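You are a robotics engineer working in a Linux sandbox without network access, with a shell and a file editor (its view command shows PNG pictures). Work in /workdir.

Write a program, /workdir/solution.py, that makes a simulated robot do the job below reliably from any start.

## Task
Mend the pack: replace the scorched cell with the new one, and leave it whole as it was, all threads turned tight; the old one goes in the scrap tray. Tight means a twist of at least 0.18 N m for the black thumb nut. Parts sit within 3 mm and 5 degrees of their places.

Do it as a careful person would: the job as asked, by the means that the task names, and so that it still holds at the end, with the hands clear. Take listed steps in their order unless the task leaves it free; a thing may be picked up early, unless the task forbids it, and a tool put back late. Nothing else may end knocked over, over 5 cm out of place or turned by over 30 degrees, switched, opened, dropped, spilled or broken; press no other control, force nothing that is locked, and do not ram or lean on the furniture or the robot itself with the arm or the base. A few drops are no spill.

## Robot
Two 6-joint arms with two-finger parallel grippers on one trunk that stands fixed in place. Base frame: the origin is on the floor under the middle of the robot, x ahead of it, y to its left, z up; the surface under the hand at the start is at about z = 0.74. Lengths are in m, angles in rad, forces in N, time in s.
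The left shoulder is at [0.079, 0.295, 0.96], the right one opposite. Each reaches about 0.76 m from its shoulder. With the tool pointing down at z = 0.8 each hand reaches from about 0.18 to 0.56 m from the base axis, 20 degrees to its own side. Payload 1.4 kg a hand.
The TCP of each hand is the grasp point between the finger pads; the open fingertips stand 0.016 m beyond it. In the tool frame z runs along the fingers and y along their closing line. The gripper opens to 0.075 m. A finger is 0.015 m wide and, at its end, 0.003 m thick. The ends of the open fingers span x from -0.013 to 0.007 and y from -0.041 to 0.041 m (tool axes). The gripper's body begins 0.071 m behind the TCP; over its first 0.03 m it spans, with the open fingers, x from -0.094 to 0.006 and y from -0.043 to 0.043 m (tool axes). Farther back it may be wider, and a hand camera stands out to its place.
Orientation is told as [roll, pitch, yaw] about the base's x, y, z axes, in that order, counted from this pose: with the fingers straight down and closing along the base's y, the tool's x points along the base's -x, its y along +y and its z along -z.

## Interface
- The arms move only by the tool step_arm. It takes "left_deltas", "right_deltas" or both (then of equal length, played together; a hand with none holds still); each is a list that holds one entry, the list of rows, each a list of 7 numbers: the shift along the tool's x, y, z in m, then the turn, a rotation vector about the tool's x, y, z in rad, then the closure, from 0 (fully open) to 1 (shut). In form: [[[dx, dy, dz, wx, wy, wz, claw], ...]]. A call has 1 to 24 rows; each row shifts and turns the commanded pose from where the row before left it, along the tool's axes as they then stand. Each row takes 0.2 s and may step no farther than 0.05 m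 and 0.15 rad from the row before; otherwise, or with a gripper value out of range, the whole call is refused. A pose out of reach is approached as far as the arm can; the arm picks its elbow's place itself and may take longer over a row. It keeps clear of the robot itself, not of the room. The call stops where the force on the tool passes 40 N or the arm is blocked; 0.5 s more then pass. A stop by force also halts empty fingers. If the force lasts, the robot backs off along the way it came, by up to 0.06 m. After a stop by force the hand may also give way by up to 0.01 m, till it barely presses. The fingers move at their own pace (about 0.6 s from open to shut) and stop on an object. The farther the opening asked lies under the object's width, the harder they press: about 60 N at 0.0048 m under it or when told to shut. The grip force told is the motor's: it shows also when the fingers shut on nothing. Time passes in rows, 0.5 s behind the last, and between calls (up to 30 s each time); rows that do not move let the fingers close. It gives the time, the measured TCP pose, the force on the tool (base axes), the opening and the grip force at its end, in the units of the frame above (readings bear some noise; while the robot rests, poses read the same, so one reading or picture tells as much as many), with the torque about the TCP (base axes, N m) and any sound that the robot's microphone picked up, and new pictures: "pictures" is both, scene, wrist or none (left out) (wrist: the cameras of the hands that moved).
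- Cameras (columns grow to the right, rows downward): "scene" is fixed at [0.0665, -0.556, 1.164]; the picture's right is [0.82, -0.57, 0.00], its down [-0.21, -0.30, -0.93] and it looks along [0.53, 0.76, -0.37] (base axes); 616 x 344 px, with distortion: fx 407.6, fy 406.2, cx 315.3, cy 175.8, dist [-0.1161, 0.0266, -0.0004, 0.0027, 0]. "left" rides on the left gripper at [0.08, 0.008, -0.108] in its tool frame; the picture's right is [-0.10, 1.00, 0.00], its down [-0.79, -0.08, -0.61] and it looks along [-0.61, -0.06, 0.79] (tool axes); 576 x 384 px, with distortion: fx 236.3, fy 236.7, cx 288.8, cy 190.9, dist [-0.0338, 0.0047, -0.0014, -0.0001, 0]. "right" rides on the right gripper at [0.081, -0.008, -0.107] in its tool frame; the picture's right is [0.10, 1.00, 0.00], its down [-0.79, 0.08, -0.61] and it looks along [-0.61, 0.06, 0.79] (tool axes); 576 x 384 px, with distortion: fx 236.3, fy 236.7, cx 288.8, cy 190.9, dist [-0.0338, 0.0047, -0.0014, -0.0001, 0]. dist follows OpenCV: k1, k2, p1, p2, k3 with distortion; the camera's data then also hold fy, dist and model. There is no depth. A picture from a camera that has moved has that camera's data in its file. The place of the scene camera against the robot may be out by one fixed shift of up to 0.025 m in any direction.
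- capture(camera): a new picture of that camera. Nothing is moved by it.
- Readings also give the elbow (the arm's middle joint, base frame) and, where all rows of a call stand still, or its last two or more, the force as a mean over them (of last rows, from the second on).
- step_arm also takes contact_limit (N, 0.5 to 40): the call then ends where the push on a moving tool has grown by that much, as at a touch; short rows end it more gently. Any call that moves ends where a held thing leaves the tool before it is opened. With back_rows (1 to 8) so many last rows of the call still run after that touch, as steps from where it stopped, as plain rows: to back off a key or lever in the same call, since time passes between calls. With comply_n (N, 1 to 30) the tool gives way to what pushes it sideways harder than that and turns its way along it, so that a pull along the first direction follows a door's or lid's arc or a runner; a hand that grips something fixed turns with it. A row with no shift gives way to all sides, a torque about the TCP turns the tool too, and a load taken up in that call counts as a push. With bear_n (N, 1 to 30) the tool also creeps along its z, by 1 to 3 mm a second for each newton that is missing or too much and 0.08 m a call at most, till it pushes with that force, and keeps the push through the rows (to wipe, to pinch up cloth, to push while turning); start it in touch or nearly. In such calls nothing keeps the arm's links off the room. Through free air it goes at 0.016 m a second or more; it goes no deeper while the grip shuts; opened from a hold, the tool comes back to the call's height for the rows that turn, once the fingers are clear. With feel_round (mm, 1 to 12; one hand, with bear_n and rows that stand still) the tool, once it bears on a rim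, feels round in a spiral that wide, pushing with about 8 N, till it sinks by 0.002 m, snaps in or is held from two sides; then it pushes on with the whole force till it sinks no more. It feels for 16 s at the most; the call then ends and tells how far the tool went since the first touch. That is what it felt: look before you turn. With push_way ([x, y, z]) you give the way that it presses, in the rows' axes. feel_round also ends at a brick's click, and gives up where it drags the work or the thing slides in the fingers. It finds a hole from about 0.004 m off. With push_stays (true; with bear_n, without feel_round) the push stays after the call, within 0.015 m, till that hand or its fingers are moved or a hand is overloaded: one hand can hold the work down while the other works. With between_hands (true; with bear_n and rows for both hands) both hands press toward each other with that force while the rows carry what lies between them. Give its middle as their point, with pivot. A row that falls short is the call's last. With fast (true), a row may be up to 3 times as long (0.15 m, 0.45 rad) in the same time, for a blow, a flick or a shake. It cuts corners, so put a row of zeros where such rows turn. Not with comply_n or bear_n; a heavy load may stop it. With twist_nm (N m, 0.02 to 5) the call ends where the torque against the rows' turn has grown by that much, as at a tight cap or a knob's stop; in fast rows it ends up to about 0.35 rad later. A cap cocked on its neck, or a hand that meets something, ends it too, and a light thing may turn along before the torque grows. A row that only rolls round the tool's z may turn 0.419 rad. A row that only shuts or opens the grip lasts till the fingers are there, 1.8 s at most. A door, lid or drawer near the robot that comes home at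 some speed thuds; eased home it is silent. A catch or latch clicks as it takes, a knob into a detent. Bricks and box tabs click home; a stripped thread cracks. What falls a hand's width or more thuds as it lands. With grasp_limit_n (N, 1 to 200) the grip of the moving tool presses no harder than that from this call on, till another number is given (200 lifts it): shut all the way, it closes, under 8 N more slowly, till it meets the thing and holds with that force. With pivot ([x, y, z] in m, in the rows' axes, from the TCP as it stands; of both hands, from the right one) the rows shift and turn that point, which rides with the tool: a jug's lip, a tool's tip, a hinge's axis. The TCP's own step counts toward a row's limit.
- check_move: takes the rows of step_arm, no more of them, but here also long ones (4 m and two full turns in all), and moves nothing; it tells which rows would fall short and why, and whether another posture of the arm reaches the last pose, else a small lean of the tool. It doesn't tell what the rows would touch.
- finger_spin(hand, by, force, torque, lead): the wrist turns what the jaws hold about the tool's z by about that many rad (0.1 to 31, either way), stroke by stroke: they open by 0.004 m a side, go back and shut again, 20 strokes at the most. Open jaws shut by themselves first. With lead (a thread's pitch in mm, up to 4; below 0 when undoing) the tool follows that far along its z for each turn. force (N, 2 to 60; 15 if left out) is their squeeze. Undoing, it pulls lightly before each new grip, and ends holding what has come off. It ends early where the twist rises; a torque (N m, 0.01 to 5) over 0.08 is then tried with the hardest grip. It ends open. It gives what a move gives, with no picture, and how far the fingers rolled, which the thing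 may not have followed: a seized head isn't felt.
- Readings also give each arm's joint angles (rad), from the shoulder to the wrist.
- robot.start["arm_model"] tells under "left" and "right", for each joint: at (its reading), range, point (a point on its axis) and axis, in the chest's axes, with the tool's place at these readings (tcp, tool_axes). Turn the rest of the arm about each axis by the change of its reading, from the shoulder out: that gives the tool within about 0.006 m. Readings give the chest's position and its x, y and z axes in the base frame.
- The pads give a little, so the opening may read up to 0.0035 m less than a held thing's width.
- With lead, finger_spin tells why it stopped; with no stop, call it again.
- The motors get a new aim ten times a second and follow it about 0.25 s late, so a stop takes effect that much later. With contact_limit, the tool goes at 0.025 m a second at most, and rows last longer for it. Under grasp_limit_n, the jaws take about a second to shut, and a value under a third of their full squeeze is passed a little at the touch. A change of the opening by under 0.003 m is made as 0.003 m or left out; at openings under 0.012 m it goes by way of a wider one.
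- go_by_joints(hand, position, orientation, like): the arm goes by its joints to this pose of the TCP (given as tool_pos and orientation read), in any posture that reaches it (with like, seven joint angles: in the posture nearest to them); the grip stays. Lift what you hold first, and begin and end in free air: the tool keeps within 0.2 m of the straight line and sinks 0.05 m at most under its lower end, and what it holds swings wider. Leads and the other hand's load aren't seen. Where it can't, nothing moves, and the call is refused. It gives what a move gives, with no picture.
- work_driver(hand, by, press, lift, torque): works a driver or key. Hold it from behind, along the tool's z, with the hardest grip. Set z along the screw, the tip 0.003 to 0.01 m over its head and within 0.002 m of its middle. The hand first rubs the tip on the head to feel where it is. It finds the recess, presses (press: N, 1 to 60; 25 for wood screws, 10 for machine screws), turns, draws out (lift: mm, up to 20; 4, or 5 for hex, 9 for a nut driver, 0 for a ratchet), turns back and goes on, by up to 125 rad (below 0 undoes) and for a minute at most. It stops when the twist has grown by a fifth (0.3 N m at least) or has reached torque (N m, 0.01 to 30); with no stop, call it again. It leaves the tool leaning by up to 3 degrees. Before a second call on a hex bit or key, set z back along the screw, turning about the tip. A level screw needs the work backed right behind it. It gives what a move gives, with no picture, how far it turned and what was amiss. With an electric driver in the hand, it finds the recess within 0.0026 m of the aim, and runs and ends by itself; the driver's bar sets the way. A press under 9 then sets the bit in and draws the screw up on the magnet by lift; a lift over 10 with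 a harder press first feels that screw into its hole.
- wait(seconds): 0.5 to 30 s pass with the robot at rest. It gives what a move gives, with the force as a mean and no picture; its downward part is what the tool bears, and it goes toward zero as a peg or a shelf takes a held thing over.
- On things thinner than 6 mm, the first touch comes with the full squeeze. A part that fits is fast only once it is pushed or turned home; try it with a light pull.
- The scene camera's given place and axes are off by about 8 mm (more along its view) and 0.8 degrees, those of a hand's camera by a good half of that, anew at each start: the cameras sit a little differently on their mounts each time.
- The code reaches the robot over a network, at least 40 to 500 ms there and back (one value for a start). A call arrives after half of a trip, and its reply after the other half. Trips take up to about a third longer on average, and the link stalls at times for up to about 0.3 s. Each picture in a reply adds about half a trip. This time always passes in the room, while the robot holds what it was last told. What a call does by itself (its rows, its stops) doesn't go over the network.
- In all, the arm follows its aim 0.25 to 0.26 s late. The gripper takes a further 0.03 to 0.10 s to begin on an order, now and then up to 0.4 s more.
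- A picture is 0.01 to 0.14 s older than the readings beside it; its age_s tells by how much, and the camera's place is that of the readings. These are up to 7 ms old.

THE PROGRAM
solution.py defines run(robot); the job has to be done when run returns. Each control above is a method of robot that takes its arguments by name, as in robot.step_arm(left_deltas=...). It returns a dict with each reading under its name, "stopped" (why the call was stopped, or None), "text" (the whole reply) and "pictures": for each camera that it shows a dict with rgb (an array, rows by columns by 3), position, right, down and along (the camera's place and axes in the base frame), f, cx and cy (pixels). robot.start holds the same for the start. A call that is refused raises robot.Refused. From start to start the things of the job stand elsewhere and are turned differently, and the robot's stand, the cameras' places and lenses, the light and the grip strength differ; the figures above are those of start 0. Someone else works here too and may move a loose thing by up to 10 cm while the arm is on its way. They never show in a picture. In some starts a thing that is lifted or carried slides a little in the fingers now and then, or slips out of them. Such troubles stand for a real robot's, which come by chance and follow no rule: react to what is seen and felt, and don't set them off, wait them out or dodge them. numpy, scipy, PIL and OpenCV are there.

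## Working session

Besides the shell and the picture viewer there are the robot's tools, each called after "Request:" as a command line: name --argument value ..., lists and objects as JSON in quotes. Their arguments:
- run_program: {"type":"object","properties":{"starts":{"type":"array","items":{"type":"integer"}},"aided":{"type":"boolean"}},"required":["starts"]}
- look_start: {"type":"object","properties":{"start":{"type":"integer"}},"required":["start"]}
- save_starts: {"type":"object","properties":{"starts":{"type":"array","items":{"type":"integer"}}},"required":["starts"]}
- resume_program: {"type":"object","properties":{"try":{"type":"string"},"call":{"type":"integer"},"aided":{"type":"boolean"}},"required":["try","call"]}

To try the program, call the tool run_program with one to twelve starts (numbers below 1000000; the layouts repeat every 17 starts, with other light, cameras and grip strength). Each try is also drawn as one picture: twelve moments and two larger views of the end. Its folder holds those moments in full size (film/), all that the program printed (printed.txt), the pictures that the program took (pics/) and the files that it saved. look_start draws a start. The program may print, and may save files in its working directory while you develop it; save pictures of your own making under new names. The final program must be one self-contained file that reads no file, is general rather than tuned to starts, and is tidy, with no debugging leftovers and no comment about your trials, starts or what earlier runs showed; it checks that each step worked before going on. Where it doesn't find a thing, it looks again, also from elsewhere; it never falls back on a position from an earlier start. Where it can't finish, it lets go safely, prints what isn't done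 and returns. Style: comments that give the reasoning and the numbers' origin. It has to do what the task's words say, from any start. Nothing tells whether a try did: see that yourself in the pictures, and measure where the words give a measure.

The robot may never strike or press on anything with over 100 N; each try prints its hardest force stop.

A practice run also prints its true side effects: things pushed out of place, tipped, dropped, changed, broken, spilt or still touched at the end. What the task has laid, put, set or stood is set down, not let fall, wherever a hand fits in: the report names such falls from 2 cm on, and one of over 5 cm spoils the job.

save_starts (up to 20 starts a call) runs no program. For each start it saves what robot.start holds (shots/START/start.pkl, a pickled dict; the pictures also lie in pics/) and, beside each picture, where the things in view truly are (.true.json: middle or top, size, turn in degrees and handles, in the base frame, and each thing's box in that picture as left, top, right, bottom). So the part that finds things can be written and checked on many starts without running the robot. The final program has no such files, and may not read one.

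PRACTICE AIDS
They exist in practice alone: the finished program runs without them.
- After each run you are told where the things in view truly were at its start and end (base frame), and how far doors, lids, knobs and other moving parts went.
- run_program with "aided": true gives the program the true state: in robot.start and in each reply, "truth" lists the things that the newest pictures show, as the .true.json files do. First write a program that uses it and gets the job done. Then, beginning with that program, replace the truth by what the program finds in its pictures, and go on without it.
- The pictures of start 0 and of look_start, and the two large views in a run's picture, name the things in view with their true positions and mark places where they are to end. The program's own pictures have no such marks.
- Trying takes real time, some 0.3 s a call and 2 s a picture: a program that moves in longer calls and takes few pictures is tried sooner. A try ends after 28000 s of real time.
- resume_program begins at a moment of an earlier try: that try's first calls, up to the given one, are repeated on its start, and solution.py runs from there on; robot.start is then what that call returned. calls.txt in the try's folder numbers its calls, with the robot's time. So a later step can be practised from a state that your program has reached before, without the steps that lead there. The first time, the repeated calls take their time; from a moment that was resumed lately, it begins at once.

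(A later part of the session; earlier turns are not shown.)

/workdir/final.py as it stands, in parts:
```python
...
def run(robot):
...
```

```bash
cd /workdir && cmp final.py solution.py && ls runs/041_start251 && ls runs/041_start251/pics | wc -l && ls runs/041_start251/pics | tail -30 && tail -60 runs/041_start251/calls.txt | cut -c1-200; cat crops.py; cat poses.py
```

```text
calls.txt
film
film.png
pics
printed.txt
solution.py
496
968_left.json
968_left.png
970_left.json
970_left.png
972_left.json
972_left.png
975_left.json
975_left.png
977_left.json
977_left.png
980_left.json
980_left.png
982_left.json
982_left.png
985_left.json
985_left.png
987_left.json
987_left.png
989_left.json
989_left.png
991_left.json
991_left.png
993_left.json
993_left.png
995_left.json
995_left.png
997_left.json
997_left.png
999_left.json
999_left.png
911 1882.9 s step_arm
912 1884.6 s step_arm
913 1891.3 s step_arm
914 1892.2 s step_arm
915 1895.0 s step_arm
916 1895.9 s step_arm
917 1900.4 s step_arm
918 1903.5 s step_arm
919 1904.4 s step_arm
920 1905.9 s step_arm
921 1906.8 s step_arm
922 1911.9 s step_arm
923 1913.0 s step_arm
924 1913.9 s step_arm
925 1916.6 s step_arm
926 1917.5 s step_arm
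927 1920.2 s step_arm
928 1921.1 s step_arm
929 1927.2 s step_arm
930 1928.1 s step_arm
931 1932.6 s step_arm
932 1933.5 s step_arm
933 1938.6 s step_arm
934 1939.5 s step_arm
935 1942.0 s step_arm
936 1942.9 s step_arm
937 1946.8 s step_arm
938 1947.7 s step_arm
939 1951.6 s step_arm
940 1954.0 s step_arm
941 1955.0 s step_arm
942 1956.4 s step_arm
943 1957.3 s step_arm
944 1962.5 s step_arm
945 1963.5 s step_arm
946 1964.5 s step_arm
947 1967.1 s step_arm
948 1968.0 s step_arm
949 1970.7 s step_arm
950 1971.6 s step_arm
951 1975.2 s step_arm
952 1976.0 s step_arm
953 1981.5 s step_arm
954 1982.4 s step_arm
955 1984.1 s step_arm
956 1985.0 s step_arm
957 1986.7 s step_arm
958 1987.6 s step_arm
959 1989.3 s step_arm
960 1996.1 s step_arm
961 1997.0 s step_arm
962 1999.9 s step_arm
963 2000.8 s step_arm
964 2004.6 s step_arm
965 2005.5 s step_arm
966 2009.8 s step_arm
967 2012.2 s step_arm
968 2013.2 s step_arm
969 2018.0 s step_arm
970 2018.9 s step_arm
"""crops.py RUN n n n: hand pictures, cropped round the fingers"""
import cv2, numpy as np, glob, sys
ims=[]; run=None
for a in sys.argv[1:]:
    if 'start' in a: run=glob.glob(f'runs/{a}*')[0]; continue
    f=glob.glob(f'{run}/pics/{int(a):03d}_[lr]*.png')[0]
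    im=cv2.resize(cv2.imread(f)[30:270,170:410],None,fx=1.5,fy=1.5,interpolation=cv2.INTER_CUBIC); cv2.putText(im,run[-3:]+':'+a,(4,16),0,0.55,(0,255,255),2); ims.append(im)
ims+=[np.zeros_like(ims[0])]*(-len(ims)%5 if len(ims)>5 else 0)
cv2.imwrite('v/a.png',np.vstack([np.hstack(ims[k:k+5]) for k in range(0,len(ims),5)]))
"""poses.py RUN [lo hi]: read hand poses and joints at a run's pictures"""
import cv2, numpy as np, json, pickle, types, glob, sys, re
exec(open('final.py').read())
np.set_printoptions(precision=3, suppress=True, linewidth=200)
run=glob.glob(f'runs/{sys.argv[1]}*')[0]; start=int(run.split('start')[1])
st=pickle.load(open(f'shots/{start%17}/start.pkl','rb'))
arms={n:Arm(types.SimpleNamespace(start=st),n) for n in ('left','right')}
lo,hi=(int(sys.argv[2]),int(sys.argv[3])) if len(sys.argv)>3 else (0,9999)
for f in sorted(glob.glob(run+'/pics/*.json'),key=lambda f:int(f.split('/')[-1].split('_')[0])):
    n,c=f.split('/')[-1][:-5].split('_')
    if c=='scene' or not lo<=int(n)<=hi: continue
    a=arms[c]; a.low[2]=0.25
    d=json.load(open(f)); cam=np.eye(4); cam[:3,:3]=Rotation.from_matrix(np.c_[d['right'],d['down'],d['along']]).as_matrix(); cam[:3,3]=d['position']
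    tool=cam@inv(a.mount); q,r=a.solve(inv(a.bench)@tool)
    print(n,c[0],apply(tool,GRIP),'yaw',round(np.arctan2(-tool[0,1],tool[1,1])/DEG),'tilt',round(np.arctan2(-tool[2,0],-tool[2,2])/DEG),'elbow %.2f'%q[2])
```

```bash
cd /workdir && cat src/e_bench.py
```

```text
# ---------------------------------------------------------------- knowing the bench

# How far each open finger is kept from a part: as a rule, and where a neighbour leaves no more.
WIDE, NARROW = 10 * MM, 3.5 * MM


class Thing:
    """A body and what is known of it. Its pose is told in the bench frame, or in its holder's tool frame.

    seat: its place in the pack. While it is seated there, it is a landmark.
    nook: where on the mat it is best put aside. berth: the place there that the others leave to it, if any.
    grasp: the tool's pose on it when the jaws shut. taken: its pose in the jaws since then, or since it last slid.
    """

    def __init__(self, name, shape, seat=None, nook=(-100, 100)):
        self.name, self.shape, self.seat, self.nook = name, shape, seat, np.array(nook) * MM
        self.pose, self.floor = seat, 0 if seat is None else seat[2, 3]
        self.seated, self.missing = seat is not None, seat is None
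        self.holder = self.grasp = self.taken = self.berth = None
        self.clearance = WIDE

    @property
    def middle(self):
        return apply(self.pose, self.shape.middle)

    @property
    def opening(self):
        return self.shape.width + 2 * self.clearance

    def guess(self, shift, angle):
        """Its likely pose on its floor, and the covariance of that for this leeway in mm and degrees."""
        place, firm = self.shape.laid(self.pose, self.floor), 0.7
        change = log(inv(self.pose) @ place)
        if norm(change[:3]) > 5 * MM or norm(change[3:]) > 8 * DEG:  # it is leaning on something
            place, firm = self.pose, 3
        return place, self.doubt(inv(place) @ pose(self.middle), spread((shift, shift, firm), (firm, firm, angle)))

    def doubt(self, frame, covariance):
        """A covariance, told about a frame in the thing's own, in its own axes. A round thing's spin is left alone."""
        carry = adjoint(frame)
        carry[5] *= not self.shape.is_round
        return carry @ covariance @ carry.T


class Relief:
    """How high these things stand over each cell of the bench."""

    CELL, HALF = 2.5 * MM, 240
    FLOOR = np.stack(np.meshgrid(*[np.arange(-HALF, HALF + 1) * CELL] * 2, [0], indexing="ij"), axis=-1)[:, :, 0]

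    def __init__(self, things):
        points = np.vstack([apply(thing.pose, thing.shape.points) for thing in things])
        self.heights, self.widened = np.zeros(self.FLOOR.shape[:2], np.float32), {}
        np.maximum.at(self.heights, self.cells(points), points[:, 2])

    @staticmethod
    def spots(step, reach):
        """A grid of points on the mat, as far out along x and y as `reach`."""
        return np.stack(np.meshgrid(*(np.arange(-end, end, step) for end in reach), 0.0), axis=-1).reshape(-1, 3)

    @classmethod
    def cells(cls, points):
        at = np.clip(np.rint(points[..., :2] / cls.CELL).astype(int) + cls.HALF, 0, 2 * cls.HALF)
        return at[..., 0], at[..., 1]

    def within(self, margin):
        """The greatest height within this margin of each cell."""
        if margin not in self.widened:
            disc = cv2.getStructuringElement(cv2.MORPH_ELLIPSE, (2 * round(margin / self.CELL) + 1,) * 2)
            self.widened[margin] = cv2.dilate(self.heights, disc)
        return self.widened[margin]

    def gap(self, frames, points, margin, floor=0):
        """For each frame, the least height of its points over whatever stands within the margin."""
        heights = np.maximum(self.within(margin), floor)

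        def least(some):
            moved = apply(some, points)
            return (moved[..., 2] - heights[self.cells(moved)]).min(-1)

        return in_batches(least, frames)


def finger_points(opening):
    return np.vstack([FINGER_POINTS[side] + side * opening / 2 * Y for side in (-1, 1)])


def arch(heights):
    """The lowest arch over a row of heights."""
    ramps = 0.05 * np.linspace(-1, 1, 101)[:, None] ** 3 * np.arange(len(heights))
    return ((heights - ramps).max(1, keepdims=True) + ramps).min(0)


# The left hand's lookouts (x, y, z in mm, yaw and tilt in degrees); the right one's are their mirror images.
# Between them they show the mat all round the pack, and they turn each joint far enough to tell its errors.
LOOKOUTS = ((-130, 20, 200, 0, 5), (-70, -110, 190, -15, 30), (-10, 90, 180, -85, 22), (-70, 170, 180, 30, 15))
FAR_LOOKOUTS = ((-170, 250, 200, 0, 0), (20, 290, 180, -70, 15), (-200, -100, 200, -30, 0), (20, -60, 180, -75, 35))
# These are told in the base frame. They stay over the bench's near edge and well above the pack's height.
FIRST_VIEWS = tuple((260, y, 1020, yaw, tilt) for y, yaw, tilt in
                    ((140, -10, 25), (80, -35, 25), (250, -30, 20), (140, 25, 25), (100, 0, 10), (0, -20, 20)))
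SIGHTED = 0.28  # the merit from which a sighting counts; a thing in plain view gets 0.35 to 0.8


class Bench:
    """What is on the bench, kept up to date from the hands' pictures, and safe ways for the hands over it."""

    def __init__(self, robot):
        self.arms = [Arm(robot, "left"), Arm(robot, "right")]
        self.fixture, self.base = Thing("fixture", FIXTURE, pose()), Thing("base", BASE, pose())
        self.cells = [Thing("cell", GOOD_CELL, pose((0, y * MM, CELL_SEAT))) for y in SOCKETS]
        self.strip = Thing("contact strip", STRIP, up(STRIP_SEAT), (-100, 0))
        self.cover = Thing("cover", COVER, up(COVER_SEAT), (-170, 0))
        self.nuts = [Thing(side + " nut", NUT, pose((0, y * MM, NUT_SEAT)), (-100, 1.7 * y))
                     for side, y in zip(("left", "right"), STUDS)]
        self.tray, self.new_cell = Thing("scrap tray", TRAY), Thing("new cell", GOOD_CELL)
        self.leaflet, self.holder = Thing("leaflet", LEAFLET), Thing("cell holder", HOLDER)
        self.scenery = self.leaflet, self.holder  # only to be kept clear of
        self.things = [self.fixture, self.base, *self.cells, self.strip, self.cover, *self.nuts,
                       *self.scenery, self.tray, self.new_cell]
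        self.bare = np.zeros(Relief.FLOOR.shape[:2], bool)  # where the mat showed when last seen
        self.arm, self.sight = self.arms[0], None  # the arm at work, and its last picture

    def relief(self, without=None):
        return Relief([thing for thing in self.things if not (thing.missing or thing.holder or thing is without)])

    # ------------------------------------------------------------ looking

    def bodies(self, sought):
        """The known things, and them and the hand as bodies; those in `sought` numbered, at the poses it gives."""
        arm, numbers = self.arm, {thing: k + 1 for k, thing in enumerate(sought)}
        things = [thing for thing in self.things
                  if thing in sought or not thing.missing and thing.holder in (None, arm)]
        bodies = []
        for thing in things:
            place, rides = sought[thing][0] if thing in sought else thing.pose, thing.holder is arm
            number = numbers.get(thing, 0 if thing.seated else None)
            bodies.append(Body(thing.shape.solids, inv(arm.mount) @ place if rides else place, rides, number))
        return things, bodies + arm.hand() + [Body(MAT, pose(), False, None)]

    def fit(self, picture, sought, unsteady=0):
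        """Fits the view, and the things in `sought`, which gives a pose and a covariance for each."""
        view, doubt, _ = self.arm.view()
        # The bench frame goes with the pack's base. That has some play on its fixture, and the cover has on the base.
        loose = {self.fixture: (pose(), spread((0.5, 0.5, 0.2), (0.1, 0.1, 0.2)) + unsteady)}
        if self.cover.seated and self.cover not in sought:
            loose[self.cover] = self.cover.seat, spread((0.7, 0.7, 0.3), (0.15, 0.6, 0.4))
        sought = {**sought, **loose}
        return Fit(picture, view, self.bodies(sought)[1], [doubt + unsteady] + [doubt for _, doubt in sought.values()])

    def fit_with_held(self, picture, sought):
        """Fits these things and the held part, with ever more leeway for that until its outline is found."""
        part, number, best = self.arm.held, len(sought) + 1, None
        for shift, angle in ((0.6, 1), (4, 7), (9, 20)):
            # The jaws leave it free to slide and turn in their own plane only.
            leeway = spread((shift, 0.4, shift), (0.7 + angle / 8, angle, 0.7 + angle / 8))
            doubt = part.doubt(inv(part.taken) @ pose(GRIP), leeway)
            fit = self.fit(picture, {**sought, part: (part.taken, doubt)})
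            slid = fit.shift[6 * number:6 * number + 6]
            strained = slid @ np.linalg.pinv(doubt, hermitian=True) @ slid > 12
            merit = fit.quality(number) - 0.1 * strained - 0.02 * shift
            if best is None or merit > best[0]:
                best = merit, fit, shift
            if merit > 0.65 and not strained:
                break
        merit, fit, shift = best
        if merit > 0.3:
            part.pose = self.arm.mount @ fit.pose(number)
            part.taken = part.pose if shift > 1 else part.taken
        return fit

    def look(self, thing=None, shift=2, angle=2, in_jaws=False):
        """Takes a picture and learns all it can from it. Returns whether `thing` is within this leeway of its place."""
        arm = self.arm
        sought = {thing: thing.guess(shift, angle)} if thing else {}
        for _ in range(3):
            picture = arm.picture()
            fit = self.fit_with_held(picture, sought) if arm.held else self.fit(picture, sought)
            if thing and not fit.shows(1, in_jaws):
                thing.missing = True
                fit = self.fit(picture, {})
            elif thing:
                thing.pose, thing.missing = fit.pose(1), False
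            if fit.is_sound():
                arm.learn(fit.shift[:6], fit.doubt[:6, :6])
                break
            arm.play(arm.pause(4))  # the hand may still be creeping to where the readings put it
        things, bodies = self.bodies({})
        self.sight = Sight(picture, arm.view()[0], bodies)
        if fit.is_sound():
            self.take_stock(things, len(bodies) - 1, thing)
        return thing is not None and not thing.missing

    def take_stock(self, things, mat_index, checked):
        """Notes where the last sight shows bare mat, and misses the loose things in whose places it does."""
        sight = self.sight
        for index, thing in enumerate(things):
            own = (sight.owner == index) & (sight.depth > 0)
            loose = not (thing.seated or thing.holder or thing is checked)
            if loose and own.sum() >= 15 and sight.mat[own].mean() > 0.65:
                thing.missing = True
        near_mat = (sight.owner == mat_index) & (sight.depth > 0) & (sight.depth < 0.5)
        in_sight = cv2.erode(near_mat.astype(np.uint8), np.ones((5, 5)))
        at, seen = sight.find(Relief.FLOOR)
        self.bare = np.where(seen & (in_sight[at] > 0), sight.mat[at], self.bare)

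    def spot(self, thing, sight=None, beat=SIGHTED):
        """Searches a picture, by default the last, for a thing. A sighting counts if its merit beats the one given.

        Returns the merit: the likeness in colour times the share of outline found, less for a far or partial view.
        """
        sight, shape, was_missing = sight or self.sight, thing.shape, thing.missing
        thing.missing = True
        others = sight.hand + [body._replace(number=None) for body in self.bodies({})[1] if not body.rides]
        sight, thing.missing = Sight(sight.picture, sight.view, others), was_missing
        spots = Relief.spots(max(shape.size / 20, 5 * MM), (0.35, 0.6))
        spots[:, 2] = self.relief(thing).within(Relief.CELL)[Relief.cells(spots)]
        guesses = sight.scan(shape, spots[spots[:, 2] < 0.1], np.arange(0, 360, 15) * DEG)
        if thing in (self.strip, self.cover):  # their two ends look alike, and a fall hardly turns them round
            guesses = [guess @ turn(np.pi * (guess[:3, 0] @ thing.pose[:3, 0] < 0)) for guess in guesses]
        # What slips from the fingers may also have stayed where it was, or have dropped into its seat.
        for guess in guesses + [place for place in (thing.pose, thing.seat) if place is not None]:
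            shift = 2 + shape.size / MM / 40
            leeway = spread((shift, shift, 1.5), (1.5, 1.5, 5))
            doubts = [spread(0.01, 0.01), thing.doubt(inv(guess) @ pose(apply(guess, shape.middle)), leeway)]
            fit = Fit(sight.picture, sight.view, others + [Body(shape.solids, guess, False, 1)], doubts)
            place = max((fit.pose(1) @ flip for flip in shape.flips), key=lambda place: sight.agreement(shape, place))
            merit = sight.likeness(shape, place, pose()[None])[0] * fit.found[1] / (fit.due[1] + 15)
            if fit.shows(1) and merit > beat:
                beat, thing.pose, thing.missing = merit, place, False
                thing.floor = apply(guess, shape.points)[:, 2].min()
        return beat

    def go_to(self, lookout, frame=pose()):
        x, y, z, yaw, tilt = lookout
        side = self.arm.side
        self.travel(frame @ tool_pose(np.array([x, side * y, z]) * MM, side * yaw * DEG, tilt * DEG), roughly=True)
        if self.arm.claw and not self.arm.held:
            self.arm.play(self.arm.pause(1, OPEN))

    def visit(self, lookout):
        self.go_to(lookout)
        self.look()
        return self.sight

    def find(self, thing):
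        """Searches for a missing thing: from where the hand is, then from both hands' lookouts, nearest first."""
        self.travel(self.arm.tool, roughly=True)
        self.look()
        last = thing.nook if thing.pose is None else thing.middle[:2]
        for arm in sorted(self.arms, key=lambda arm: arm is not self.arm):
            mirrored = last * [1, arm.side] / MM
            for lookout in sorted(LOOKOUTS + FAR_LOOKOUTS, key=lambda at: norm(at[:2] - mirrored)):
                self.spot(thing)
                if not thing.missing:
                    return
                self.use(arm)
                self.visit(lookout)
        self.spot(thing)
        if thing.missing:
            raise Unfinished(f"the {thing.name} is nowhere to be seen")

    def lost(self):
        return [thing for thing in self.things if thing.missing and thing not in self.scenery]

    def find_pack(self, pack):
        """Searches the present view for the whole pack, and ties this arm's bench frame to it."""
        arm = self.arm
        picture, view = arm.picture(), arm.view()[0]
        # Until then the camera's pitch is off by some degrees, so the pack may seem to hover or to be sunk.
        others = arm.hand() + [Body(MAT, up(-0.1), False, None)]
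        spots = Relief.spots(12.5 * MM, (0.25, 0.4))
        guesses = Sight(picture, view, others).scan(pack, spots, np.arange(-80, 81, 10) * DEG, rise=20 * MM)
        doubts = [spread(0.01, 0.01), spread((6, 6, 10), 4)]
        fits = [Fit(picture, view, others + [Body(pack.solids, guess, False, 1)], doubts) for guess in guesses]
        fits = [fit for fit in fits if fit.quality(1) > 0.6 and fit.found[1] > 100]
        if fits:
            arm.tie(view @ max(fits, key=lambda fit: fit.quality(1)).pose(1))
        return bool(fits)

    def find_leaflet(self, sights):
        """Places the leaflet behind the pack so that these pictures show the mat before its foot, and not on it."""
        slope = np.tan(60 * DEG)
        points = np.array([(x, y, max(x, 0) * slope) for x in (-20, -6, 4, 12) for y in range(-200, 201, 25)]) * MM
        grid = np.stack(np.meshgrid(np.arange(60, 280, 6), np.arange(-300, 301, 15), 0), axis=-1).reshape(-1, 1, 3)
        places = (pose(grid * MM) @ turn(np.arange(-30, 31, 3) * DEG)).reshape(-1, 4, 4)

        def votes(some):
            """How many points, in all pictures, speak for and against each of these places."""
            found = [(sight, *sight.find(apply(some, points))) for sight in sights]
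            fits = np.array([seen * np.where(sight.mat[at] == (points[:, 0] < 0), 1, -1) for sight, at, seen in found])
            return (fits > 0).sum((0, 2)), (fits < 0).sum((0, 2))

        best = places[in_batches(lambda some: np.dot([1, -2], votes(some)), places).argmax()]
        right, wrong = votes(best[None])
        if right[0] > 4 * wrong[0]:
            self.leaflet.pose, self.leaflet.missing = best, False

    def survey(self):
        """Finds the pack from afar, has each arm find its fingers and the pack from near, and searches the bench."""
        pack = Shape([solid.moved(thing.pose) for thing in self.things if thing.seated for solid in thing.shape.solids])
        left, right = self.arms
        self.use(left)
        for view in FIRST_VIEWS:
            self.go_to(view, inv(left.bench))
            if self.find_pack(pack):
                break
        else:
            raise Unfinished("the pack is nowhere to be seen")
        right.bench, sights = left.bench, []
        for arm in self.arms:
            self.use(arm)
            for lookout in LOOKOUTS + FAR_LOOKOUTS:
                self.go_to(lookout)
                if arm.find_fingers() and self.find_pack(pack):
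                    break
            else:
                raise Unfinished(f"the {arm.name} hand doesn't see its fingers and the pack")
            sights += [self.visit(lookout) for lookout in LOOKOUTS]
        self.find_leaflet(sights)
        for thing in (self.holder, self.tray, self.new_cell):
            merit = SIGHTED
            for sight in sights:
                merit = self.spot(thing, sight, merit)

    # ------------------------------------------------------------ travelling

    def use(self, arm):
        """Puts this arm to work, and the other out of its way."""
        for other in self.arms:
            if other is not arm and np.abs(other.joints - other.home).max() > 0.1:
                self.route(other, other.home)
        self.arm = arm

    def travel(self, goal, roughly=False):
        """Takes the hand to the lowest safe place straight over a goal; with `roughly`, over the nearest in reach."""
        end, room = self.arm.solve(goal, spare=0.12 * roughly)
        if room < 0 and not roughly:
            raise Mishap(f"a pose is out of the {self.arm.name} arm's reach")
        self.route(self.arm, end)

    def route(self, arm, end):
        """Goes straight up, and along the joints' direct way to these readings, arched over what is in the way."""
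        relief = self.relief()
        load = [apply(arm.held.pose, arm.held.shape.sparse)] if arm.held else []
        points = np.vstack([finger_points(arm.width), BODY_POINTS, *load])
        path = np.linspace(arm.joints, end, 40)
        direct = poses = arm.true_pose(path)[0]
        lift = np.zeros(len(path))
        for _ in range(6):
            # It stays 12 mm above a cell's height everywhere, since a loose thing may have been moved.
            short = 12 * MM - relief.gap(poses, points, 15 * MM, floor=65 * MM)
            if short.max() < 3 * MM:
                break
            lift = arch(np.maximum(lift + short, 0))
            path = arm.solve(up(lift) @ direct, path)[0]
            poses = arm.true_pose(path)[0]
        else:
            raise Mishap(f"the {arm.name} arm has no clear way")
        # The arm trails its aim by a quarter of a second: a row at rest keeps it from cutting the corner.
        rows = arm.rows_by_joints(path[:1], 0.02) + arm.pause() if lift[0] > 3 * MM else []
        arm.play(rows + arm.rows_by_joints(path, 0.03 if arm.held else 0.04))
        arm.wound[:] = 0
        arm.correct(poses[-1], 0.4)
        arm.wound[:] = 0
```

View /workdir/runs/041_start251/film.png

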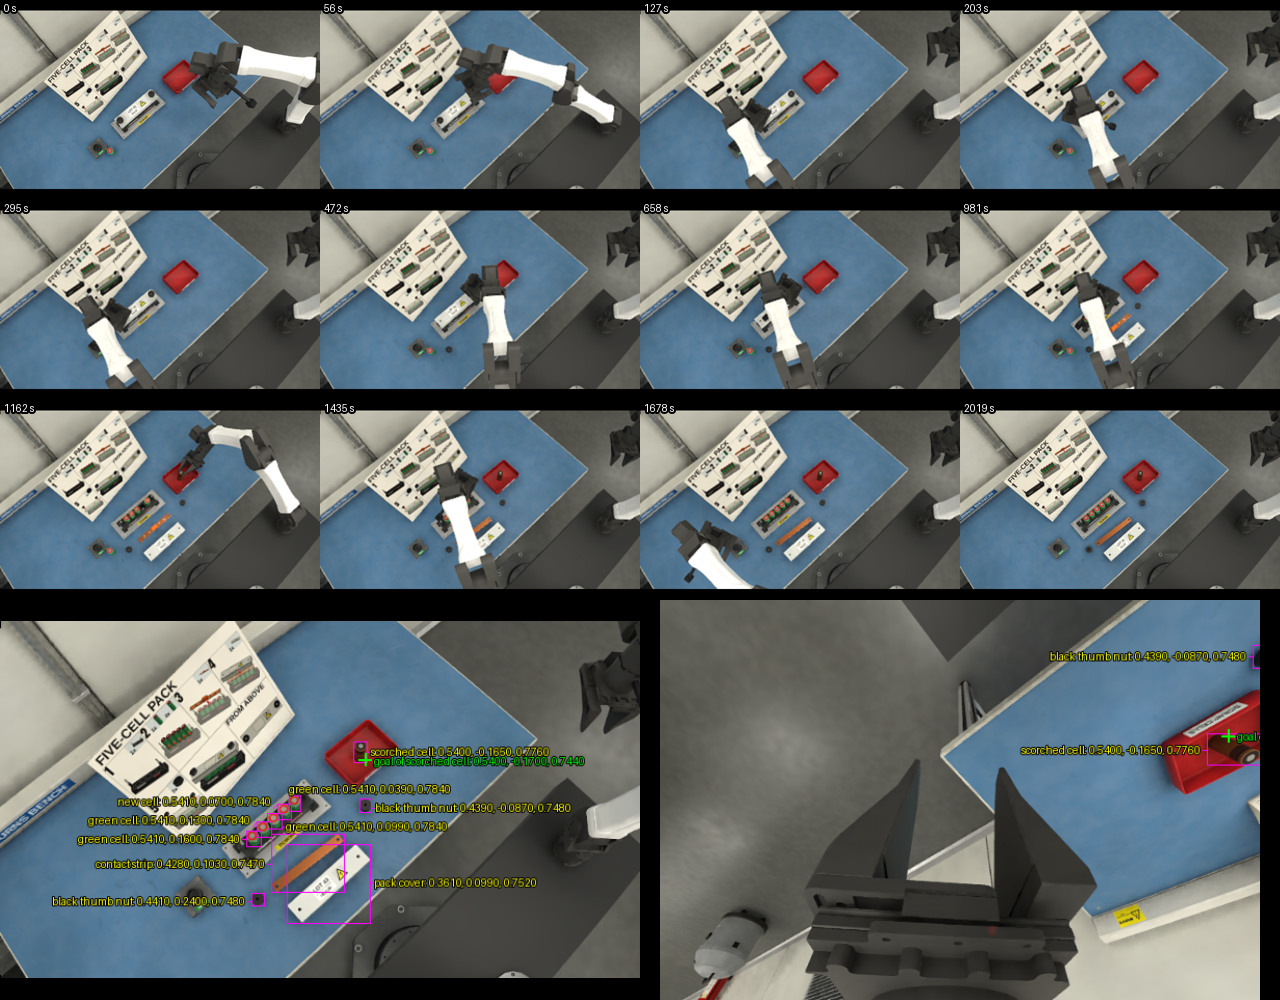

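```bash
cd /workdir && export OMP_NUM_THREADS=1 OPENBLAS_NUM_THREADS=1 && python3 poses.py 041_start251 600 1300 | cut -c1-90 | awk '{printf "%s | ", $0; if (NR%2==0) print ""}'; ls runs/041_start251/film
```

```text
602 l [0.443 0.096 0.813] yaw -89 tilt 35 elbow 1.60 | 604 l [0.443 0.096 0.773] yaw -89 tilt 36 elbow 1.66 | 
606 l [0.442 0.096 0.746] yaw -89 tilt 36 elbow 1.69 | 611 l [0.442 0.095 0.755] yaw -89 tilt 36 elbow 1.66 | 
613 l [0.498 0.107 0.852] yaw -89 tilt 36 elbow 1.16 | 615 l [0.541 0.104 0.859] yaw -90 tilt 36 elbow 0.51 | 
617 l [0.541 0.104 0.859] yaw -90 tilt 36 elbow 0.51 | 619 l [0.541 0.104 0.859] yaw -90 tilt 36 elbow 0.51 | 
622 l [0.543 0.103 0.856] yaw -90 tilt 37 elbow 0.62 | 633 l [0.544 0.104 0.851] yaw -90 tilt 37 elbow 0.64 | 
635 l [0.543 0.105 0.856] yaw -89 tilt 37 elbow 0.63 | 647 l [0.543 0.105 0.85 ] yaw -90 tilt 37 elbow 0.65 | 
649 l [0.544 0.105 0.854] yaw -90 tilt 37 elbow 0.59 | 659 l [0.544 0.104 0.85 ] yaw -90 tilt 37 elbow 0.63 | 
661 l [0.543 0.104 0.854] yaw -90 tilt 37 elbow 0.56 | 663 l [0.543 0.104 0.854] yaw -90 tilt 37 elbow 0.56 | 
665 l [0.543 0.104 0.854] yaw -90 tilt 37 elbow 0.56 | 678 l [0.544 0.104 0.85 ] yaw -89 tilt 37 elbow 0.62 | 
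680 l [0.545 0.105 0.855] yaw -90 tilt 37 elbow 0.64 | 690 l [0.544 0.102 0.849] yaw -89 tilt 38 elbow 0.69 | 
692 l [0.545 0.103 0.853] yaw -89 tilt 39 elbow 0.65 | 705 l [0.543 0.104 0.849] yaw -90 tilt 39 elbow 0.69 | 
707 l [0.544 0.103 0.852] yaw -89 tilt 38 elbow 0.65 | 717 l [0.544 0.102 0.849] yaw -89 tilt 38 elbow 0.69 | 
719 l [0.543 0.104 0.852] yaw -89 tilt 38 elbow 0.63 | 746 l [0.53  0.103 0.82 ] yaw -90 tilt 39 elbow 0.86 | 
748 l [0.536 0.102 0.817] yaw -90 tilt 39 elbow 0.85 | 750 l [0.536 0.102 0.817] yaw -90 tilt 39 elbow 0.85 | 
752 l [0.536 0.102 0.83 ] yaw -91 tilt 39 elbow 0.97 | 756 l [0.557 0.045 0.909] yaw -73 tilt 33 elbow 0.73 | 
758 l [0.527 0.19  0.907] yaw -83 tilt 20 elbow 0.99 | 760 l [0.411 0.129 0.929] yaw 0 tilt 5 elbow 1.22 | 
762 l [0.473 0.003 0.922] yaw -13 tilt 26 elbow 1.02 | 764 l [0.473 0.271 0.916] yaw 31 tilt 13 elbow 1.28 | 
766 l [0.345 0.019 0.927] yaw -29 tilt 3 elbow 1.13 | 768 l [0.546 0.38  0.901] yaw -68 tilt 13 elbow 0.86 | 
771 l [0.426 0.095 0.816] yaw -93 tilt 36 elbow 1.66 | 773 l [0.428 0.095 0.817] yaw -93 tilt 37 elbow 1.65 | 
776 l [0.412 0.13  0.931] yaw 1 tilt 4 elbow 1.19 | 778 l [0.477 0.001 0.923] yaw -13 tilt 26 elbow 0.97 | 
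780 l [0.345 0.021 0.926] yaw -29 tilt 3 elbow 1.13 | 782 l [0.556 0.047 0.905] yaw -72 tilt 32 elbow 0.55 | 
784 l [0.556 0.047 0.905] yaw -72 tilt 32 elbow 0.55 | 786 l [0.556 0.047 0.905] yaw -72 tilt 32 elbow 0.55 | 
789 l [0.527 0.192 0.906] yaw -82 tilt 20 elbow 0.89 | 792 l [0.47  0.27  0.915] yaw 30 tilt 12 elbow 1.27 | 
794 l [0.371 0.35  0.936] yaw 1 tilt -4 elbow 1.49 | 797 l [0.431 0.095 0.818] yaw -94 tilt 37 elbow 1.64 | 
799 l [0.429 0.095 0.818] yaw -94 tilt 37 elbow 1.65 | 802 l [0.41  0.128 0.933] yaw 0 tilt 4 elbow 1.20 | 
804 l [0.474 0.001 0.922] yaw -13 tilt 26 elbow 0.98 | 806 l [0.344 0.019 0.925] yaw -29 tilt 3 elbow 1.14 | 
808 l [0.556 0.048 0.903] yaw -72 tilt 32 elbow 0.50 | 810 l [0.556 0.048 0.903] yaw -72 tilt 32 elbow 0.50 | 
812 l [0.556 0.048 0.903] yaw -72 tilt 32 elbow 0.50 | 815 l [0.53  0.19  0.907] yaw -83 tilt 20 elbow 0.89 | 
817 l [0.471 0.271 0.916] yaw 31 tilt 12 elbow 1.26 | 819 l [0.371 0.349 0.936] yaw 1 tilt -3 elbow 1.50 | 
822 l [0.432 0.095 0.816] yaw -93 tilt 37 elbow 1.63 | 824 l [0.432 0.095 0.815] yaw -93 tilt 37 elbow 1.64 | 
827 l [0.41  0.128 0.933] yaw 1 tilt 4 elbow 1.20 | 829 l [0.476 0.    0.92 ] yaw -13 tilt 26 elbow 0.98 | 
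832 l [0.345 0.021 0.924] yaw -29 tilt 3 elbow 1.14 | 834 l [0.557 0.047 0.908] yaw -72 tilt 32 elbow 0.54 | 
836 l [0.557 0.047 0.908] yaw -72 tilt 32 elbow 0.54 | 838 l [0.557 0.047 0.907] yaw -72 tilt 32 elbow 0.54 | 
841 l [0.526 0.192 0.904] yaw -82 tilt 20 elbow 0.92 | 843 l [0.47  0.27  0.916] yaw 30 tilt 12 elbow 1.25 | 
845 l [0.369 0.349 0.937] yaw 1 tilt -4 elbow 1.50 | 848 l [0.432 0.095 0.818] yaw -93 tilt 37 elbow 1.63 | 
850 l [0.432 0.094 0.818] yaw -93 tilt 37 elbow 1.62 | 853 l [0.41  0.129 0.931] yaw 0 tilt 4 elbow 1.20 | 
855 l [0.475 0.001 0.922] yaw -13 tilt 26 elbow 0.98 | 857 l [0.345 0.02  0.923] yaw -29 tilt 3 elbow 1.15 | 
859 l [0.555 0.049 0.903] yaw -72 tilt 32 elbow 0.54 | 861 l [0.555 0.049 0.903] yaw -72 tilt 32 elbow 0.54 | 
863 l [0.554 0.049 0.903] yaw -72 tilt 32 elbow 0.54 | 866 l [0.528 0.19  0.906] yaw -83 tilt 20 elbow 0.90 | 
868 l [0.471 0.271 0.915] yaw 30 tilt 12 elbow 1.26 | 870 l [0.369 0.349 0.937] yaw 1 tilt -3 elbow 1.50 | 
873 l [0.547 0.379 0.902] yaw -68 tilt 13 elbow 0.81 | 876 l [0.427 0.095 0.818] yaw -93 tilt 36 elbow 1.65 | 
878 l [0.427 0.094 0.819] yaw -93 tilt 36 elbow 1.65 | 881 l [0.411 0.129 0.931] yaw 1 tilt 4 elbow 1.20 | 
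883 l [ 0.475 -0.001  0.92 ] yaw -13 tilt 26 elbow 0.98 | 885 l [0.345 0.022 0.924] yaw -29 tilt 4 elbow 1.16 | 
887 l [0.555 0.047 0.903] yaw -72 tilt 31 elbow 0.49 | 889 l [0.555 0.047 0.903] yaw -72 tilt 31 elbow 0.49 | 
891 l [0.555 0.047 0.903] yaw -72 tilt 31 elbow 0.49 | 894 l [0.528 0.191 0.904] yaw -83 tilt 20 elbow 0.89 | 
896 l [0.471 0.269 0.916] yaw 31 tilt 12 elbow 1.26 | 898 l [0.368 0.35  0.937] yaw 1 tilt -4 elbow 1.50 | 
901 l [0.43  0.094 0.818] yaw -94 tilt 37 elbow 1.63 | 903 l [0.429 0.093 0.819] yaw -94 tilt 37 elbow 1.63 | 
906 l [0.41  0.127 0.932] yaw 0 tilt 4 elbow 1.19 | 908 l [0.475 0.002 0.924] yaw -13 tilt 26 elbow 0.98 | 
910 l [0.348 0.02  0.926] yaw -28 tilt 4 elbow 1.13 | 912 l [0.556 0.046 0.904] yaw -72 tilt 32 elbow 0.53 | 
914 l [0.556 0.046 0.904] yaw -72 tilt 32 elbow 0.53 | 917 l [0.556 0.046 0.904] yaw -72 tilt 32 elbow 0.53 | 
920 l [0.527 0.19  0.905] yaw -83 tilt 20 elbow 0.90 | 922 l [0.469 0.269 0.915] yaw 30 tilt 12 elbow 1.27 | 
924 l [0.37  0.349 0.936] yaw 1 tilt -4 elbow 1.49 | 927 l [0.433 0.096 0.819] yaw -93 tilt 37 elbow 1.63 | 
929 l [0.432 0.095 0.819] yaw -93 tilt 37 elbow 1.63 | 932 l [0.41  0.129 0.932] yaw 1 tilt 4 elbow 1.20 | 
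934 l [ 0.475 -0.     0.92 ] yaw -13 tilt 26 elbow 0.99 | 936 l [0.344 0.02  0.926] yaw -29 tilt 3 elbow 1.14 | 
938 l [0.558 0.046 0.909] yaw -72 tilt 33 elbow 0.54 | 940 l [0.558 0.046 0.909] yaw -72 tilt 33 elbow 0.54 | 
942 l [0.558 0.046 0.908] yaw -72 tilt 33 elbow 0.54 | 945 l [0.526 0.191 0.905] yaw -83 tilt 20 elbow 0.90 | 
947 l [0.47  0.27  0.916] yaw 31 tilt 12 elbow 1.26 | 949 l [0.369 0.348 0.935] yaw 1 tilt -4 elbow 1.51 | 
951 l [0.547 0.38  0.902] yaw -67 tilt 13 elbow 0.82 | 954 l [0.425 0.097 0.817] yaw -93 tilt 37 elbow 1.67 | 
956 l [0.425 0.095 0.818] yaw -93 tilt 37 elbow 1.67 | 959 l [0.41  0.13  0.932] yaw 1 tilt 4 elbow 1.20 | 
962 l [0.474 0.    0.923] yaw -13 tilt 26 elbow 0.98 | 964 l [0.343 0.018 0.926] yaw -29 tilt 3 elbow 1.14 | 
966 l [0.524 0.193 0.908] yaw -82 tilt 19 elbow 0.91 | 968 l [0.558 0.05  0.907] yaw -73 tilt 32 elbow 0.51 | 
970 l [0.558 0.05  0.907] yaw -73 tilt 32 elbow 0.51 | 972 l [0.558 0.05  0.907] yaw -73 tilt 32 elbow 0.51 | 
975 l [0.475 0.268 0.914] yaw 31 tilt 12 elbow 1.24 | 977 l [0.37  0.35  0.936] yaw 1 tilt -4 elbow 1.50 | 
980 l [0.432 0.096 0.819] yaw -93 tilt 37 elbow 1.63 | 982 l [0.431 0.095 0.819] yaw -93 tilt 37 elbow 1.63 | 
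985 l [0.41  0.127 0.933] yaw 0 tilt 4 elbow 1.19 | 987 l [0.475 0.001 0.922] yaw -13 tilt 26 elbow 0.97 | 
989 l [0.343 0.021 0.926] yaw -29 tilt 3 elbow 1.15 | 991 l [0.558 0.045 0.906] yaw -72 tilt 33 elbow 0.59 | 
993 l [0.53  0.192 0.907] yaw -83 tilt 20 elbow 0.88 | 995 l [0.469 0.269 0.915] yaw 30 tilt 11 elbow 1.25 | 
997 l [0.369 0.349 0.937] yaw 1 tilt -4 elbow 1.50 | 999 l [0.547 0.379 0.902] yaw -68 tilt 13 elbow 0.83 | 
1002 l [0.423 0.099 0.815] yaw -93 tilt 37 elbow 1.67 | 1004 l [0.422 0.1   0.814] yaw -93 tilt 37 elbow 1.68 | 
1008 l [0.412 0.128 0.935] yaw 0 tilt 4 elbow 1.18 | 1010 l [ 0.475 -0.001  0.924] yaw -13 tilt 26 elbow 0.95 | 
1012 l [0.344 0.021 0.925] yaw -29 tilt 3 elbow 1.14 | 1014 l [0.525 0.192 0.907] yaw -83 tilt 19 elbow 0.90 | 
1016 l [0.559 0.048 0.906] yaw -73 tilt 32 elbow 0.52 | 1018 l [0.559 0.048 0.906] yaw -73 tilt 32 elbow 0.52 | 
1020 l [0.559 0.048 0.906] yaw -73 tilt 32 elbow 0.52 | 1023 l [0.471 0.268 0.913] yaw 31 tilt 12 elbow 1.27 | 
1025 l [0.37  0.347 0.935] yaw 1 tilt -4 elbow 1.50 | 1027 l [0.546 0.38  0.903] yaw -68 tilt 13 elbow 0.82 | 
1030 l [0.426 0.095 0.82 ] yaw -93 tilt 37 elbow 1.65 | 00_0s.png
01_56s.png
02_127s.png
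03_203s.png
04_295s.png
05_472s.png
06_658s.png
07_981s.png
08_1162s.png
09_1435s.png
10_1678s.png
11_2019s.png
```

```bash
cd /workdir && cat > full.py <<'E'
"""full.py RUN n n n: whole hand pictures in a grid of three"""
import cv2, numpy as np, glob, sys
ims=[]; run=None
for a in sys.argv[1:]:
    if 'start' in a: run=glob.glob(f'runs/{a}*')[0]; continue
    f=glob.glob(f'{run}/pics/{int(a):03d}_[lr]*.png')[0]
    im=cv2.imread(f)[0:290,30:546].copy(); cv2.putText(im,run[-3:]+':'+a,(4,16),0,0.55,(0,255,255),2); ims.append(im)
ims+=[np.zeros_like(ims[0])]*(-len(ims)%3 if len(ims)>3 else 0)
cv2.imwrite('v/a.png',np.vstack([np.hstack(ims[k:k+3]) for k in range(0,len(ims),3)]))
E
python3 full.py 041_start251 604 606 611 613 615 622 633 647 659 678 690 705 717 719 746 748 752 771
```

```text
(no output)
```

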